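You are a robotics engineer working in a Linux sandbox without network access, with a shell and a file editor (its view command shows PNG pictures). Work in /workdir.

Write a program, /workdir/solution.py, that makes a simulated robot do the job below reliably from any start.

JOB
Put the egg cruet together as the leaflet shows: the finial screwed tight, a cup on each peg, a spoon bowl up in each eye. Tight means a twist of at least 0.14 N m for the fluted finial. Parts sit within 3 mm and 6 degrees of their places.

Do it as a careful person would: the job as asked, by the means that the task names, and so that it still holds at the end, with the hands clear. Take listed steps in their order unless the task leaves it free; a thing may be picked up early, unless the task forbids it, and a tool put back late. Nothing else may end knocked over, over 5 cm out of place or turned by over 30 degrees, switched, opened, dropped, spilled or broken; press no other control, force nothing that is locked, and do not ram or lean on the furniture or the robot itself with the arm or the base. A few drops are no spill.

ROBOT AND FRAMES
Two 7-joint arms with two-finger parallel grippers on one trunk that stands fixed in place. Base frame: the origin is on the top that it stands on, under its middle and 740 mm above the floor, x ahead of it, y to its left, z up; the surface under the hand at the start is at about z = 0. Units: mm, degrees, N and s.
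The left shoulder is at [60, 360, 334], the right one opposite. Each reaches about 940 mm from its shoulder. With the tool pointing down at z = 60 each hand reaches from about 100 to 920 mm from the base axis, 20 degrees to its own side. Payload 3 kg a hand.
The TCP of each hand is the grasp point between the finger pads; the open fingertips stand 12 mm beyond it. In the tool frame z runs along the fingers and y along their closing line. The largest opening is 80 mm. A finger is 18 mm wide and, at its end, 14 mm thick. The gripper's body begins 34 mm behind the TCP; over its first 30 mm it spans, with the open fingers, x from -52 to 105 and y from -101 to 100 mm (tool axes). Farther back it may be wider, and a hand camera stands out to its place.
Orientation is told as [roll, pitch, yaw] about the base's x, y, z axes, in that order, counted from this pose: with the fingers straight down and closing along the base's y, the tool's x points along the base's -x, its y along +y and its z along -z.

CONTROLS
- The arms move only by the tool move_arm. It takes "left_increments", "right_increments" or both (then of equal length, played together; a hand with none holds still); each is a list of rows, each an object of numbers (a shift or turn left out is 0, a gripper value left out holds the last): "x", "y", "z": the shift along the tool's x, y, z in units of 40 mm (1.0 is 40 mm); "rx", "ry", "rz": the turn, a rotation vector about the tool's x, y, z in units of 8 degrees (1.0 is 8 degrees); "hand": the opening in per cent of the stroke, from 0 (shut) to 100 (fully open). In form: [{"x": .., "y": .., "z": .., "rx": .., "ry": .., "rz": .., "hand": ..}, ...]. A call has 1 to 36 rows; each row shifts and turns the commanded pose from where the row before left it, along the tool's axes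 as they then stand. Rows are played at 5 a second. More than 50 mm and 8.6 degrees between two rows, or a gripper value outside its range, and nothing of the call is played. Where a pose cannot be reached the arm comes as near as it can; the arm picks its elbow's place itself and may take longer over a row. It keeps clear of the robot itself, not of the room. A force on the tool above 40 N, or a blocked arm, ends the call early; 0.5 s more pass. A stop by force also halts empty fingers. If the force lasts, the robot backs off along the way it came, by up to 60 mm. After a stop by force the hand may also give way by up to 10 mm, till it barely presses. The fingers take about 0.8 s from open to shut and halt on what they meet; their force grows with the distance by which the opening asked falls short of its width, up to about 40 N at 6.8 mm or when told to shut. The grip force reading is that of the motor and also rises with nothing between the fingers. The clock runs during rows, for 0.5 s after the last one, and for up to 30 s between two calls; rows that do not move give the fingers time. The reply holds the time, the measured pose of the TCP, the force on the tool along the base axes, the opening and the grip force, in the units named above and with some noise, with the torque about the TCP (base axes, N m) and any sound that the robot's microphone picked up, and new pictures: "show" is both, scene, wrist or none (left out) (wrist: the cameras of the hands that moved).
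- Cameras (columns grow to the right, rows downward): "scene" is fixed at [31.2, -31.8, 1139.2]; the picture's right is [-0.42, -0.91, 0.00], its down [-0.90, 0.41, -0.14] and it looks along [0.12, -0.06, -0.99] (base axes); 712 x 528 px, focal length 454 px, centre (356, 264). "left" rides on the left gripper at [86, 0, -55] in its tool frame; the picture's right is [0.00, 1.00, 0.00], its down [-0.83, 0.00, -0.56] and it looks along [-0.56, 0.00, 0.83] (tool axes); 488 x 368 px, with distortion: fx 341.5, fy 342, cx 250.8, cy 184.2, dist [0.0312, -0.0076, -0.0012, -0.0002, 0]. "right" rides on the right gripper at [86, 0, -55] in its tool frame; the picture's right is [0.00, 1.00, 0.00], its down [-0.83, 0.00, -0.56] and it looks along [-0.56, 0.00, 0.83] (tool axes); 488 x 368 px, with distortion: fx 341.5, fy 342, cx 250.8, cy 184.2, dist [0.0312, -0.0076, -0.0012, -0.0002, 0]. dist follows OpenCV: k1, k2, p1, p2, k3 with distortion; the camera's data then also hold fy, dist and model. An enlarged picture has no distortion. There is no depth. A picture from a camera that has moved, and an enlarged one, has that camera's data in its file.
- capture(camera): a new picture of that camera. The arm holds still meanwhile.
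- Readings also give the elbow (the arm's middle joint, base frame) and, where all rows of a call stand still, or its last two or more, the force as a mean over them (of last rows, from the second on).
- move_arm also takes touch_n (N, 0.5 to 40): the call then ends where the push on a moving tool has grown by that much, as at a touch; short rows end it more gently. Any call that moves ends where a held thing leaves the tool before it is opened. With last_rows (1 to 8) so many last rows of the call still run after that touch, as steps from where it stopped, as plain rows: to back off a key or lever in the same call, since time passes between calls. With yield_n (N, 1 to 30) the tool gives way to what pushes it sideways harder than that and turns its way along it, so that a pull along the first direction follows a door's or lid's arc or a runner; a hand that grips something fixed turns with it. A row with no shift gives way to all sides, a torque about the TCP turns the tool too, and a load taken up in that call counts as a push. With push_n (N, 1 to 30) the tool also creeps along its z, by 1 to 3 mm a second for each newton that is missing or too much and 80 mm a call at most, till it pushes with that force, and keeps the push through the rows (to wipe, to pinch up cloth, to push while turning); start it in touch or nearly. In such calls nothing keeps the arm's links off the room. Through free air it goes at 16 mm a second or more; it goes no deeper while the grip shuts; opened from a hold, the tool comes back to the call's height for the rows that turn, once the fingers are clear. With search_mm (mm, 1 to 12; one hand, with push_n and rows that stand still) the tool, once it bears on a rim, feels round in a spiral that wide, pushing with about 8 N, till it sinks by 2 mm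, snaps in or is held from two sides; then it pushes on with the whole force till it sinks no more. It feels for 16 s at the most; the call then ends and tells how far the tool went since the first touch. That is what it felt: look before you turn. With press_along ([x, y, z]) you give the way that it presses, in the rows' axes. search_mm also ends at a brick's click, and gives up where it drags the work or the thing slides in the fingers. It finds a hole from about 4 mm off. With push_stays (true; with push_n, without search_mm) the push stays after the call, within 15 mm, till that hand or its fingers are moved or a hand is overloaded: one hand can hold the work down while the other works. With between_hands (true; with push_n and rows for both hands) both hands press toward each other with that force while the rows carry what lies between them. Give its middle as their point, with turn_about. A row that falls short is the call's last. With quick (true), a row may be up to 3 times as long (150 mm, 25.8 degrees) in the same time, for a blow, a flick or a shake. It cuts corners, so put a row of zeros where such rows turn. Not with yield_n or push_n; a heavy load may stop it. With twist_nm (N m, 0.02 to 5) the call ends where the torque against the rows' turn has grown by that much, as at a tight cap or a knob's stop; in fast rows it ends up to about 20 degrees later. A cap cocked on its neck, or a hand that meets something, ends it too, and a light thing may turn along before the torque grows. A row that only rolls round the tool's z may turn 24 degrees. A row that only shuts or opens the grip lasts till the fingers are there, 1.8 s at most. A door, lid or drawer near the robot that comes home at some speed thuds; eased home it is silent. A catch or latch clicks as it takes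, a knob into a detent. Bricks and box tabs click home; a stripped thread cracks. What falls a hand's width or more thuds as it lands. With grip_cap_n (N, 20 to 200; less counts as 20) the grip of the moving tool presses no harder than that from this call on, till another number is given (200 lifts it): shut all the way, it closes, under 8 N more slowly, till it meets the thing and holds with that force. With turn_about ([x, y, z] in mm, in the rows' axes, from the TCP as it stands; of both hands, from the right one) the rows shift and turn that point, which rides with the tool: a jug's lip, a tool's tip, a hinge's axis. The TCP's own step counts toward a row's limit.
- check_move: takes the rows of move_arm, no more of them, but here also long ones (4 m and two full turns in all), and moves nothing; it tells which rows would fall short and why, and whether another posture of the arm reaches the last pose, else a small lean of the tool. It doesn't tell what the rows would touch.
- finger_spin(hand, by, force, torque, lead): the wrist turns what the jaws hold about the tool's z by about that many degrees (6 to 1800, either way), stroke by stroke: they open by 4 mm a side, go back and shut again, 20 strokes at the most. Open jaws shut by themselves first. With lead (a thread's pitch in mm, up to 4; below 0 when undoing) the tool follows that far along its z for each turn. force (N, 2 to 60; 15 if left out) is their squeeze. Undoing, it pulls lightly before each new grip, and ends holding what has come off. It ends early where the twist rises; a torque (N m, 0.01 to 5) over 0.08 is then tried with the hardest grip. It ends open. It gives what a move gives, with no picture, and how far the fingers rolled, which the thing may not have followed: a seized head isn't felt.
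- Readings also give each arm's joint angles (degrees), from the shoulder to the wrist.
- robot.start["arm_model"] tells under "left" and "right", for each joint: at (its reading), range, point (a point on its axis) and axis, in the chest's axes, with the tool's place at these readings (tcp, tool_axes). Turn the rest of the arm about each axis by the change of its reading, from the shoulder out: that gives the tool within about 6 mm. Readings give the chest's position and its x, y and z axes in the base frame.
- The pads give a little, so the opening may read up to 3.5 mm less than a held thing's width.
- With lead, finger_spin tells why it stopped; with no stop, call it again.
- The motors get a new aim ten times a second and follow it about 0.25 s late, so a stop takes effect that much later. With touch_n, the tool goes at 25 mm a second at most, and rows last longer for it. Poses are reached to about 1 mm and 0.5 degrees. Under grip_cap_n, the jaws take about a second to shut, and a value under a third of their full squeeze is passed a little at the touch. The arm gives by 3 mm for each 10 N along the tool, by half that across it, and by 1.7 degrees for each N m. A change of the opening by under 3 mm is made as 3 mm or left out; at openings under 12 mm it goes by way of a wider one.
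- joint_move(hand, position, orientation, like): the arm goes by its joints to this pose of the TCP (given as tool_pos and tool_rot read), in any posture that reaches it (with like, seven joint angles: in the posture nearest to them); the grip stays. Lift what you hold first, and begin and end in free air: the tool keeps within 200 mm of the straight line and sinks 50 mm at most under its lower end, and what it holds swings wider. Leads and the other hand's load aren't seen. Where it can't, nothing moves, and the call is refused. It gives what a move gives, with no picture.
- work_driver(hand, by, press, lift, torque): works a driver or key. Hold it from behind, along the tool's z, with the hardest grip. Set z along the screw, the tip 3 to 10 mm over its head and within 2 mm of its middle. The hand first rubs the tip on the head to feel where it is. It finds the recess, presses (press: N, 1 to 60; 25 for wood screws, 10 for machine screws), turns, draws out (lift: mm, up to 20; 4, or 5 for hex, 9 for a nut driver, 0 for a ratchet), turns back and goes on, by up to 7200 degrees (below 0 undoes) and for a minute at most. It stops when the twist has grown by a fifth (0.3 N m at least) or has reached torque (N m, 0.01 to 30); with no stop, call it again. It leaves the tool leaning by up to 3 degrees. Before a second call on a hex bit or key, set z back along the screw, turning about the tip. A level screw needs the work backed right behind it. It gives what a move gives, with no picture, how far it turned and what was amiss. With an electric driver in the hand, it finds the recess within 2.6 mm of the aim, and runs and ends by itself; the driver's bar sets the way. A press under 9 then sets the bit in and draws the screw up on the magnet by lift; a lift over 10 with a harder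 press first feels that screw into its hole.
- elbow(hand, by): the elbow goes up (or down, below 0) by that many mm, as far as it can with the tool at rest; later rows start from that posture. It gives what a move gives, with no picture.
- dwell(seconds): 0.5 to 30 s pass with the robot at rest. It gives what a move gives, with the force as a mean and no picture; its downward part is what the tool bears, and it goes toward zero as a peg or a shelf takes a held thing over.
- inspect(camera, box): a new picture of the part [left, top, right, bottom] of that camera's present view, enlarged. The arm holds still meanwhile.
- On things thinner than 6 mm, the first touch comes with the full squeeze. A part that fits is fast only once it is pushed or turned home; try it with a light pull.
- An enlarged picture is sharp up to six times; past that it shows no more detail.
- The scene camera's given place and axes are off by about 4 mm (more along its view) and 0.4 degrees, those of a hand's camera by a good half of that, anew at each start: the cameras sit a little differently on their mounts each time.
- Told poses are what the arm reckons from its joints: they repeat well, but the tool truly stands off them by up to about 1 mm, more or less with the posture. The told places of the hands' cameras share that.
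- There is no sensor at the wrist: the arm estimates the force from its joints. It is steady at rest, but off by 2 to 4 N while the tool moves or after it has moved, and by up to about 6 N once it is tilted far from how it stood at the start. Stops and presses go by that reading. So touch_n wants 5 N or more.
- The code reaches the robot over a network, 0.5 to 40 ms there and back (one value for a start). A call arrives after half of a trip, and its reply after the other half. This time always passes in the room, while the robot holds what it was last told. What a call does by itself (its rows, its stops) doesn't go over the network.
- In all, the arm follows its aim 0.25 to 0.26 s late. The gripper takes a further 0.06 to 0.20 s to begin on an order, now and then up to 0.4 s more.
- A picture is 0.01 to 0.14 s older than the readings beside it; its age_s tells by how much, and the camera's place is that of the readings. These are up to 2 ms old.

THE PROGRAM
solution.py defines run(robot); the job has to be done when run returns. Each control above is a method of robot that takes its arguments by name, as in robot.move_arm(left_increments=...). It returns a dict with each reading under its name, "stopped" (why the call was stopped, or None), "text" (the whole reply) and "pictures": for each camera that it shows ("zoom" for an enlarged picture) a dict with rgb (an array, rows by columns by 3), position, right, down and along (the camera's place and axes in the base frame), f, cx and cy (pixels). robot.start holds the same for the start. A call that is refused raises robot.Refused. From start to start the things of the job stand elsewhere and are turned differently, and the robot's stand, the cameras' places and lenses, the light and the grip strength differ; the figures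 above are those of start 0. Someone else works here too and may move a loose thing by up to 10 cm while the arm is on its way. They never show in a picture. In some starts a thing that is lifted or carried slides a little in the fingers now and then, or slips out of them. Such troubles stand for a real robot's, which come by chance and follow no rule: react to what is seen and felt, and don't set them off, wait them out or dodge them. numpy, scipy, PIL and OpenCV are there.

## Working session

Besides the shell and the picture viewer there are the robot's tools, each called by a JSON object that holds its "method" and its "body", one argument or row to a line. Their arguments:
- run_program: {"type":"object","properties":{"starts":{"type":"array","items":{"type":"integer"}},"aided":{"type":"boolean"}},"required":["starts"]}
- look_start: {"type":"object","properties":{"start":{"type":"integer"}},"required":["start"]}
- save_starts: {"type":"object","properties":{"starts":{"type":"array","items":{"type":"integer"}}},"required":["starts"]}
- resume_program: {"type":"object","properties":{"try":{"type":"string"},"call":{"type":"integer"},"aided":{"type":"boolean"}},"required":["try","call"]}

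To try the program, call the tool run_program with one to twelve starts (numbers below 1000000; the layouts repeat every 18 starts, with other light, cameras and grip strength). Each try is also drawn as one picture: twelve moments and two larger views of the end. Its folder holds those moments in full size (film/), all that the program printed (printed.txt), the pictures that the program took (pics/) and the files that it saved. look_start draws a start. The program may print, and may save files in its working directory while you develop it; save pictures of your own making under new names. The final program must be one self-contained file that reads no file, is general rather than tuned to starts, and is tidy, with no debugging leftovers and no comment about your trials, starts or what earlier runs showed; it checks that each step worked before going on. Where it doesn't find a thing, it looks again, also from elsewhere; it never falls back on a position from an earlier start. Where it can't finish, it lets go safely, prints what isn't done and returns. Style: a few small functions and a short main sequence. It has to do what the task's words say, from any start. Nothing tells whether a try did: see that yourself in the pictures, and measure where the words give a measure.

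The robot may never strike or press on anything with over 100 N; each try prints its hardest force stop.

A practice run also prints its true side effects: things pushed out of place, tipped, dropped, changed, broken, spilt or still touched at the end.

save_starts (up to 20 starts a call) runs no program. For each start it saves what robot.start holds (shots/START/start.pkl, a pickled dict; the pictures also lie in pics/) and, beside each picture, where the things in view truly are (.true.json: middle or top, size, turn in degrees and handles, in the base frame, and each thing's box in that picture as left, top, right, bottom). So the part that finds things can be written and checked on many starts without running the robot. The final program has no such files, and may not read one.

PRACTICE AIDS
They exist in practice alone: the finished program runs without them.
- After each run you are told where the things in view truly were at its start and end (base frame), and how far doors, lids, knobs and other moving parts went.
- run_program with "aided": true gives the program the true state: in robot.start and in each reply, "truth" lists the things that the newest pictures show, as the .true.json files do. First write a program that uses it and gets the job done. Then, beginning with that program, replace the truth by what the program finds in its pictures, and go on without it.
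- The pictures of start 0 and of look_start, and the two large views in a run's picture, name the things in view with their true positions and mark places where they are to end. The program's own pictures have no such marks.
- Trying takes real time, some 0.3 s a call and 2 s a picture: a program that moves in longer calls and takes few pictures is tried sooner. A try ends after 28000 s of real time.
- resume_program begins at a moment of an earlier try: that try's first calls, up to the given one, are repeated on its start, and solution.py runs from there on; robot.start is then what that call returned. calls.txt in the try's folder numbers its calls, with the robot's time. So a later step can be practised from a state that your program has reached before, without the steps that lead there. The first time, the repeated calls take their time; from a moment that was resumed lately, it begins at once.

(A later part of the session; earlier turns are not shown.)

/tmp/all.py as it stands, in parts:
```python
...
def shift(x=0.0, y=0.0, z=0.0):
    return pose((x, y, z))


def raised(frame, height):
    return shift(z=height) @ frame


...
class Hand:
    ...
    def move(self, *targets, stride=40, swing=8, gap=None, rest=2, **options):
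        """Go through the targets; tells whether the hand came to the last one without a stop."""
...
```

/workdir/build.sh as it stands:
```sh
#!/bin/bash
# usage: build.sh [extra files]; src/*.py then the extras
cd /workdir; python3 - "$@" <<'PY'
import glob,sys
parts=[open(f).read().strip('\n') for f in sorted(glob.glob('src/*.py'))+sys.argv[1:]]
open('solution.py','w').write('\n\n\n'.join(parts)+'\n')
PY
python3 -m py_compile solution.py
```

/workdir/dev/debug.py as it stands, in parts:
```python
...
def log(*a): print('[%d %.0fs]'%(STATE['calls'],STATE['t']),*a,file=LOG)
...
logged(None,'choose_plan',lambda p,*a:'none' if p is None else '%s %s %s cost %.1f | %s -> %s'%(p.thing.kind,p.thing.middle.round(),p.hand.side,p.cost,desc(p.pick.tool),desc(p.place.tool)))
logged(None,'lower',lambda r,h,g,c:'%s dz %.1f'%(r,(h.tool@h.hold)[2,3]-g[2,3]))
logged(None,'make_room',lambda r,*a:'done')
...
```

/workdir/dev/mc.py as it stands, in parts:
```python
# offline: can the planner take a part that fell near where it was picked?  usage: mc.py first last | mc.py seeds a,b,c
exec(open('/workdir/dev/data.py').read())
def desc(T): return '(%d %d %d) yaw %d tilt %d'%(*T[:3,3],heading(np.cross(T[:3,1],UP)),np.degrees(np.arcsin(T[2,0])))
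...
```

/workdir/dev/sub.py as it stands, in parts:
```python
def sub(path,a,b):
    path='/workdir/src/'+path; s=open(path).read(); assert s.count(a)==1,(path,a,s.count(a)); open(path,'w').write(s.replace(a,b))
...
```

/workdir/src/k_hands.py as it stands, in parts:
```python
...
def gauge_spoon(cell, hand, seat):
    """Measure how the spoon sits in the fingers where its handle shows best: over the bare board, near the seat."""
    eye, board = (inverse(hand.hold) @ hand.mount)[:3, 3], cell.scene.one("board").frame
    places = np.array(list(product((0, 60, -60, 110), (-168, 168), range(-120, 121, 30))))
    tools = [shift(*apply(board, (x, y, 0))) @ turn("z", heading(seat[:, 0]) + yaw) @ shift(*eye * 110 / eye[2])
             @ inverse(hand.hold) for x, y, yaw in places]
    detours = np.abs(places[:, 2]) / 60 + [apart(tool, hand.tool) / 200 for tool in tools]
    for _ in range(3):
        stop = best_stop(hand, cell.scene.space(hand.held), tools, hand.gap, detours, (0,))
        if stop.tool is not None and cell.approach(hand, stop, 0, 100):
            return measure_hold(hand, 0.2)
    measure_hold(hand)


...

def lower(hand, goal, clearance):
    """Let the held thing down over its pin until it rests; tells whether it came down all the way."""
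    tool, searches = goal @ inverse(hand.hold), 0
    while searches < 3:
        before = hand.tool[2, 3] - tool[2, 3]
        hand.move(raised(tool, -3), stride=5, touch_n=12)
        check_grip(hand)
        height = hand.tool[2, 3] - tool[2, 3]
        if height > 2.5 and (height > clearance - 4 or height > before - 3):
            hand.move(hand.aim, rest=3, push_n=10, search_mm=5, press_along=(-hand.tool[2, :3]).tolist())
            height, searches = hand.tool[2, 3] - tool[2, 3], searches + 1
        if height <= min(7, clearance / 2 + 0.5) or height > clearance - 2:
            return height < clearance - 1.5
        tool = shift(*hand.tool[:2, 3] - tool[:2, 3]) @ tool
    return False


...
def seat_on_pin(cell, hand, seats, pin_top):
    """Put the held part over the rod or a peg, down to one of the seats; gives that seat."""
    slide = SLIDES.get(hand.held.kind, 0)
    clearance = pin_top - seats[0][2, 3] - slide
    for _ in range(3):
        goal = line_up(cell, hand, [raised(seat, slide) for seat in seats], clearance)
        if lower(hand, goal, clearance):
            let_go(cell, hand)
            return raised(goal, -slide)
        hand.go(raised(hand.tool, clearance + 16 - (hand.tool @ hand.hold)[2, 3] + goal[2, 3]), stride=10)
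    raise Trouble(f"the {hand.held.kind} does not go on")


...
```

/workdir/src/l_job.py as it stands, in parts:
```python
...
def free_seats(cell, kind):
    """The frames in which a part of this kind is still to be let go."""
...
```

```bash
cd /workdir && grep -n -B4 -A3 -E "40 N|over 40|above" runs/055_start270/log.txt | grep -vE "usual d" | cut -c1-190 | head -20; echo ...; grep -E "\* move" runs/055_start270/log.txt | sed -E 's/^\[[0-9]+ [0-9]+s\] +\* move_arm row [0-9]+ //; s/ +\[.*//' | sort | uniq -c
cp /tmp/src_052/j_cell.py /tmp/src_052/l_job.py src/ && python3 - <<'EOF'
import sys; sys.path.insert(0,'/workdir/dev')
from sub import sub
sub('k_hands.py','''def lower(hand, goal, clearance):
    """Let the held thing down over its pin until it rests; tells whether it came down all the way."""
''','''def lower(hand, goal, clearance, may_search):
    """Let the held thing down over its pin until it rests; tells whether it came down all the way."""
''')
sub('k_hands.py','''height > before - 3):
            hand.move(hand.aim,''','''height > before - 3):
            if not may_search:
                return False
            hand.move(hand.aim,''')
sub('k_hands.py','''    """Put the held part over the rod or a peg, down to one of the seats; gives that seat."""
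''','''    """Put the held part over the rod or a peg, down to one of the seats; gives that seat.

    Feeling round for the pin can drag the board, so that comes only after lining up anew has not helped.
    """
''')
sub('k_hands.py','''    for _ in range(3):
        goal = line_up(cell, hand, [raised(seat, slide) for seat in seats], clearance)
        if lower(hand, goal, clearance):''','''    for attempt in range(4):
        goal = line_up(cell, hand, [raised(seat, slide) for seat in seats], clearance)
        if lower(hand, goal, clearance, attempt > 1):''')
EOF
diff -r /tmp/src_052 src; sed -i 's/lambda r,h,g,c:/lambda r,h,g,c,m:/' dev/debug.py
cat > dev/miss.py <<'EOF'
# ---- dev only: aims beside the pin on the first attempt (twice for the column, always for the 3rd cup); no spoons
MISS={'rest':1,'column':2,'carrier':1,'collar':1,'finial':1,'cup':1,'cups':0}
_line_up=line_up
def line_up(cell,hand,goals,clearance):
    k=hand.held.kind
    if sys._getframe(1).f_code.co_name=='seat_on_pin':
        if k=='cup' and len(free_seats(cell,'cup'))==4: log('MISS always'); goals=[shift(0,3.6)@g for g in goals]
        elif MISS[k]>0: MISS[k]-=1; log('MISS',k); goals=[shift(3,3)@g for g in goals]
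    return _line_up(cell,hand,goals,clearance)
_pip=put_in_place
def put_in_place(cell,kind):
    if kind=='spoon' or kind=='cup' and len(free_seats(cell,'cup'))<=3: return
    return _pip(cell,kind)
EOF
./build.sh dev/debug.py dev/miss.py
```

```text
81-[342 621s]   seen_in_seat finial d [-0.2 -0.7  0.2  0.2  0.   3.6] share 0.62 shown 1.00 ev 40 (355.4 -120.5 132.7) ln 0.2
82-[346 628s]   see_board stand d [ 0.1  0.1  2.  -0.  -0.  -0. ] share 0.70 shown 0.98 ev 756 (355.1 -119.8 11.0) ln 0.0
83-[346 628s]   see_board board d [-0.2  0.  -2.9  0.  -0.   0.1] share 0.91 shown 0.36 ev 504 (354.9 -119.8 6.1) ln 0.0
84-[346 628s] BOARD right [ 355.1 -119.8] yaw 0.06 off 0.1 known [ 355.  -119.9] 0.06
85:[358 665s]   * finger_spin passed its limit at 40 N (the readings are from after the stop);   [354.8, -120.2, 154.3] F [-0.4, -0.2, 2.6] gap 25.8
86-[383 818s]   * finger_spin the twist at the wrist rose to the torque asked for  [355.1, -120.5, 145.6] F [0.2, -1.8, 0.8] gap 40.0
87-[390 827s]   finial_gap finial d [-0.6 -0.7 -3.6  0.2 -0.2  0. ] share 0.60 shown 1.00 ev 37 (355.1 -120.9 125.4) ln 0.3
88-[390 827s]   finial_gap carrier d [ 0.6 -0.9 -0.2  0.  -0.   0. ] share 0.59 shown 0.76 ev 157 (355.6 -120.8 95.3) ln 0.0
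...
     84 (left hand): changed by as much as was asked;
      1 (left hand): the arm was blocked (hand on something outside);
      4 (right hand): changed by as much as was asked;
      1 (right hand): it sank and bears again, or is held from two sides;
diff -r /tmp/src_052/a_head.py src/a_head.py
24c24
<     """An arm has no free way to a pose, and has not moved."""
---
>     """An arm has no free way to a pose, and has not set out for it."""
diff -r /tmp/src_052/k_hands.py src/k_hands.py
103c103
<             raise Trouble(f"there is no way to place the {hand.held.kind} as it is held")
---
>             raise NoWay(f"there is no way to place the {hand.held.kind} as it is held")
115c115
< def lower(hand, goal, clearance):
---
> def lower(hand, goal, clearance, may_search):
123a124,125
>             if not may_search:
>                 return False
140a143,149
> def as_it_hangs(hand, goals):
>     """The frames in which the held thing touches the board at the goals' spots when the hand is upright."""
>     frame = DOWN @ hand.hold
>     frame = raised(frame, BOARD_TOP - min(apply(frame, hand.held.shape.hull)[:, 2].min(), -15))
>     return [shift(*goal[:2, 3]) @ turn("z", yaw) @ frame for goal in goals for yaw in range(0, 360, 90)]
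> 
> 
145c154,157
<     goal = line_up(cell, hand, goals, 5)
---
>     try:
>         goal = line_up(cell, hand, goals, 5)
>     except NoWay:
>         goal = line_up(cell, hand, as_it_hangs(hand, goals), 5)
154c166,169
<     """Put the held part over the rod or a peg, down to one of the seats; gives that seat."""
---
>     """Put the held part over the rod or a peg, down to one of the seats; gives that seat.
> 
>     Feeling round for the pin can drag the board, so that comes only after lining up anew has not helped.
>     """
157c172
<     for _ in range(3):
---
>     for attempt in range(4):
159c174
<         if lower(hand, goal, clearance):
---
>         if lower(hand, goal, clearance, attempt > 1):
```

{"method": "run_program", "body": {
  "starts": [272,273,274]
}}

```text
start 272: the program ran to its end; ended at 1124 s after 593 calls; force stops 0; side effects: none; picture: runs/056_start272/film.png
truly, at the start (base frame, mm): spoon rest middle [464.0, 38.0, 24.0], turned 93.0 degrees; cream column middle [373.0, 15.0, 29.0], turned -54.0 degrees; spoon carrier middle [482.0, -313.0, 17.0], turned 6.0 degrees; black collar middle [284.0, 141.0, 16.0], turned 59.0 degrees; egg spoon middle [254.0, -365.0, 65.0], turned -90.0 degrees; plated egg cup middle [219.0, 226.0, 36.0], turned -172.0 degrees; egg spoon middle [254.0, -415.0, 65.0], turned -90.0 degrees; plated egg cup middle [332.0, 103.0, 36.0], turned 95.0 degrees; egg spoon middle [254.0, -465.0, 65.0], turned -90.0 degrees; plated egg cup middle [383.0, 249.0, 36.0], turned -91.0 degrees; egg spoon middle [314.0, -366.0, 65.0], turned -90.0 degrees; plated egg cup middle [501.0, 134.0, 36.0], turned -36.0 degrees; egg spoon middle [314.0, -415.0, 65.0], turned -90.0 degrees; plated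 egg cup middle [322.0, 274.0, 36.0], turned -10.0 degrees; egg spoon middle [314.0, -465.0, 65.0], turned -90.0 degrees; fluted finial middle [494.0, -34.0, 22.0], turned 152.0 degrees
truly, at the end (base frame, mm): spoon rest middle [355.0, -120.0, 40.0], turned 165.0 degrees; cream column middle [354.0, -120.0, 75.0], turned -15.0 degrees; spoon carrier middle [355.0, -119.0, 103.0], turned 150.0 degrees; black collar middle [355.0, -120.0, 118.0], turned -90.0 degrees; plated egg cup middle [110.0, 33.0, 27.0], turned 172.0 degrees; egg spoon middle [254.0, -365.0, 65.0], turned -90.0 degrees; plated egg cup middle [219.0, 226.0, 36.0], turned -172.0 degrees; egg spoon middle [254.0, -415.0, 65.0], turned -90.0 degrees; plated egg cup middle [332.0, 103.0, 36.0], turned 95.0 degrees; egg spoon middle [254.0, -465.0, 65.0], turned -90.0 degrees; plated egg cup middle [421.0, -157.0, 52.0], turned -124.0 degrees; egg spoon middle [314.0, -366.0, 65.0], turned -90.0 degrees; plated egg cup middle [356.0, -44.0, 52.0], turned -98.0 degrees; egg spoon middle [314.0, -415.0, 65.0], turned -90.0 degrees; plated egg cup middle [421.0, -82.0, 52.0], turned 81.0 degrees; egg spoon middle [314.0, -465.0, 65.0], turned -90.0 degrees
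Trying anew: the cup is not where it was seen
Giving up: a place for a cup is still empty. Not done: placing the cups, placing the spoons.

start 273: the program ran to its end; ended at 1259 s after 665 calls; force stops 0; side effects: none; picture: runs/056_start273/film.png
truly, at the start (base frame, mm): spoon rest middle [450.0, 40.0, 24.0], turned -90.0 degrees; cream column middle [328.0, 49.0, 29.0], turned 47.0 degrees; spoon carrier middle [450.0, -280.0, 17.0], turned -90.0 degrees; black collar middle [186.0, 244.0, 9.0], turned -85.0 degrees; plated egg cup middle [174.0, 2.0, 27.0], turned 109.0 degrees; egg spoon middle [254.0, -365.0, 65.0], turned -90.0 degrees; plated egg cup middle [130.0, 94.0, 27.0], turned -132.0 degrees; egg spoon middle [254.0, -415.0, 65.0], turned -90.0 degrees; plated egg cup middle [350.0, 135.0, 36.0], turned -90.0 degrees; egg spoon middle [254.0, -465.0, 65.0], turned -90.0 degrees; plated egg cup middle [492.0, 197.0, 36.0], turned -163.0 degrees; egg spoon middle [314.0, -366.0, 65.0], turned -90.0 degrees; plated egg cup middle [501.0, 275.0, 36.0], turned -23.0 degrees; egg spoon middle [314.0, -415.0, 65.0], turned -90.0 degrees; plated egg cup middle [417.0, 250.0, 36.0], turned 144.0 degrees; egg spoon middle [314.0, -465.0, 65.0], turned -90.0 degrees
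truly, at the end (base frame, mm): spoon rest middle [355.0, -121.0, 40.0], turned -60.0 degrees; cream column middle [356.0, -120.0, 75.0], turned 30.0 degrees; spoon carrier middle [355.0, -120.0, 103.0], turned -90.0 degrees; black collar middle [355.0, -120.0, 118.0], turned 44.0 degrees; plated egg cup middle [174.0, 2.0, 27.0], turned 109.0 degrees; egg spoon middle [254.0, -365.0, 65.0], turned -90.0 degrees; plated egg cup middle [130.0, 94.0, 27.0], turned -132.0 degrees; egg spoon middle [254.0, -415.0, 65.0], turned -90.0 degrees; plated egg cup middle [350.0, 135.0, 36.0], turned -90.0 degrees; egg spoon middle [254.0, -465.0, 65.0], turned -90.0 degrees; plated egg cup middle [355.0, -195.0, 52.0], turned 167.0 degrees; egg spoon middle [314.0, -366.0, 65.0], turned -90.0 degrees; plated egg cup middle [421.0, -82.0, 52.0], turned -66.0 degrees; egg spoon middle [314.0, -415.0, 65.0], turned -90.0 degrees; plated egg cup middle [354.0, -44.0, 52.0], turned -153.0 degrees; egg spoon middle [314.0, -465.0, 65.0], turned -90.0 degrees
Trying anew: the cup is not seen in its place
Giving up: a place for a cup is still empty. Not done: placing the cups, placing the spoons.

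start 274: the program ran to its end; ended at 961 s after 495 calls; force stops 0; side effects: none; picture: runs/056_start274/film.png
truly, at the start (base frame, mm): spoon rest middle [450.0, 40.0, 24.0], turned -90.0 degrees; cream column middle [381.0, 8.0, 29.0], turned -87.0 degrees; spoon carrier middle [462.0, -338.0, 17.0], turned 93.0 degrees; black collar middle [210.0, 96.0, 16.0], turned -118.0 degrees; plated egg cup middle [267.0, 186.0, 36.0], turned 126.0 degrees; egg spoon middle [254.0, -365.0, 65.0], turned -90.0 degrees; plated egg cup middle [120.0, 245.0, 27.0], turned 70.0 degrees; egg spoon middle [254.0, -415.0, 65.0], turned -90.0 degrees; plated egg cup middle [343.0, 156.0, 36.0], turned -32.0 degrees; egg spoon middle [254.0, -465.0, 65.0], turned -90.0 degrees; plated egg cup middle [550.0, 279.0, 19.0], turned 96.0 degrees; egg spoon middle [314.0, -366.0, 65.0], turned -90.0 degrees; plated egg cup middle [421.0, 151.0, 36.0], turned 42.0 degrees; egg spoon middle [314.0, -415.0, 65.0], turned -90.0 degrees; plated egg cup middle [406.0, 233.0, 36.0], turned 80.0 degrees; egg spoon middle [314.0, -465.0, 65.0], turned -90.0 degrees
truly, at the end (base frame, mm): spoon rest middle [355.0, -120.0, 40.0], turned -60.0 degrees; cream column middle [355.0, -120.0, 75.0], turned -120.0 degrees; spoon carrier middle [355.0, -120.0, 103.0], turned -150.0 degrees; plated egg cup middle [267.0, 186.0, 36.0], turned 126.0 degrees; egg spoon middle [254.0, -365.0, 65.0], turned -90.0 degrees; plated egg cup middle [120.0, 245.0, 27.0], turned 70.0 degrees; egg spoon middle [254.0, -415.0, 65.0], turned -90.0 degrees; plated egg cup middle [343.0, 156.0, 36.0], turned -32.0 degrees; egg spoon middle [254.0, -465.0, 65.0], turned -90.0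 degrees; plated egg cup middle [355.0, -43.0, 52.0], turned -110.0 degrees; egg spoon middle [314.0, -366.0, 65.0], turned -90.0 degrees; plated egg cup middle [421.0, -82.0, 52.0], turned 42.0 degrees; egg spoon middle [314.0, -415.0, 65.0], turned -90.0 degrees; plated egg cup middle [356.0, -196.0, 52.0], turned 20.0 degrees; egg spoon middle [314.0, -465.0, 65.0], turned -90.0 degrees; fluted finial middle [355.0, -120.0, 146.0], turned -40.0 degrees
Trying anew: the collar is not in the fingers (opening 0.0 mm)
Giving up: a place for a cup is still empty. Not done: placing the cups, placing the spoons.
```

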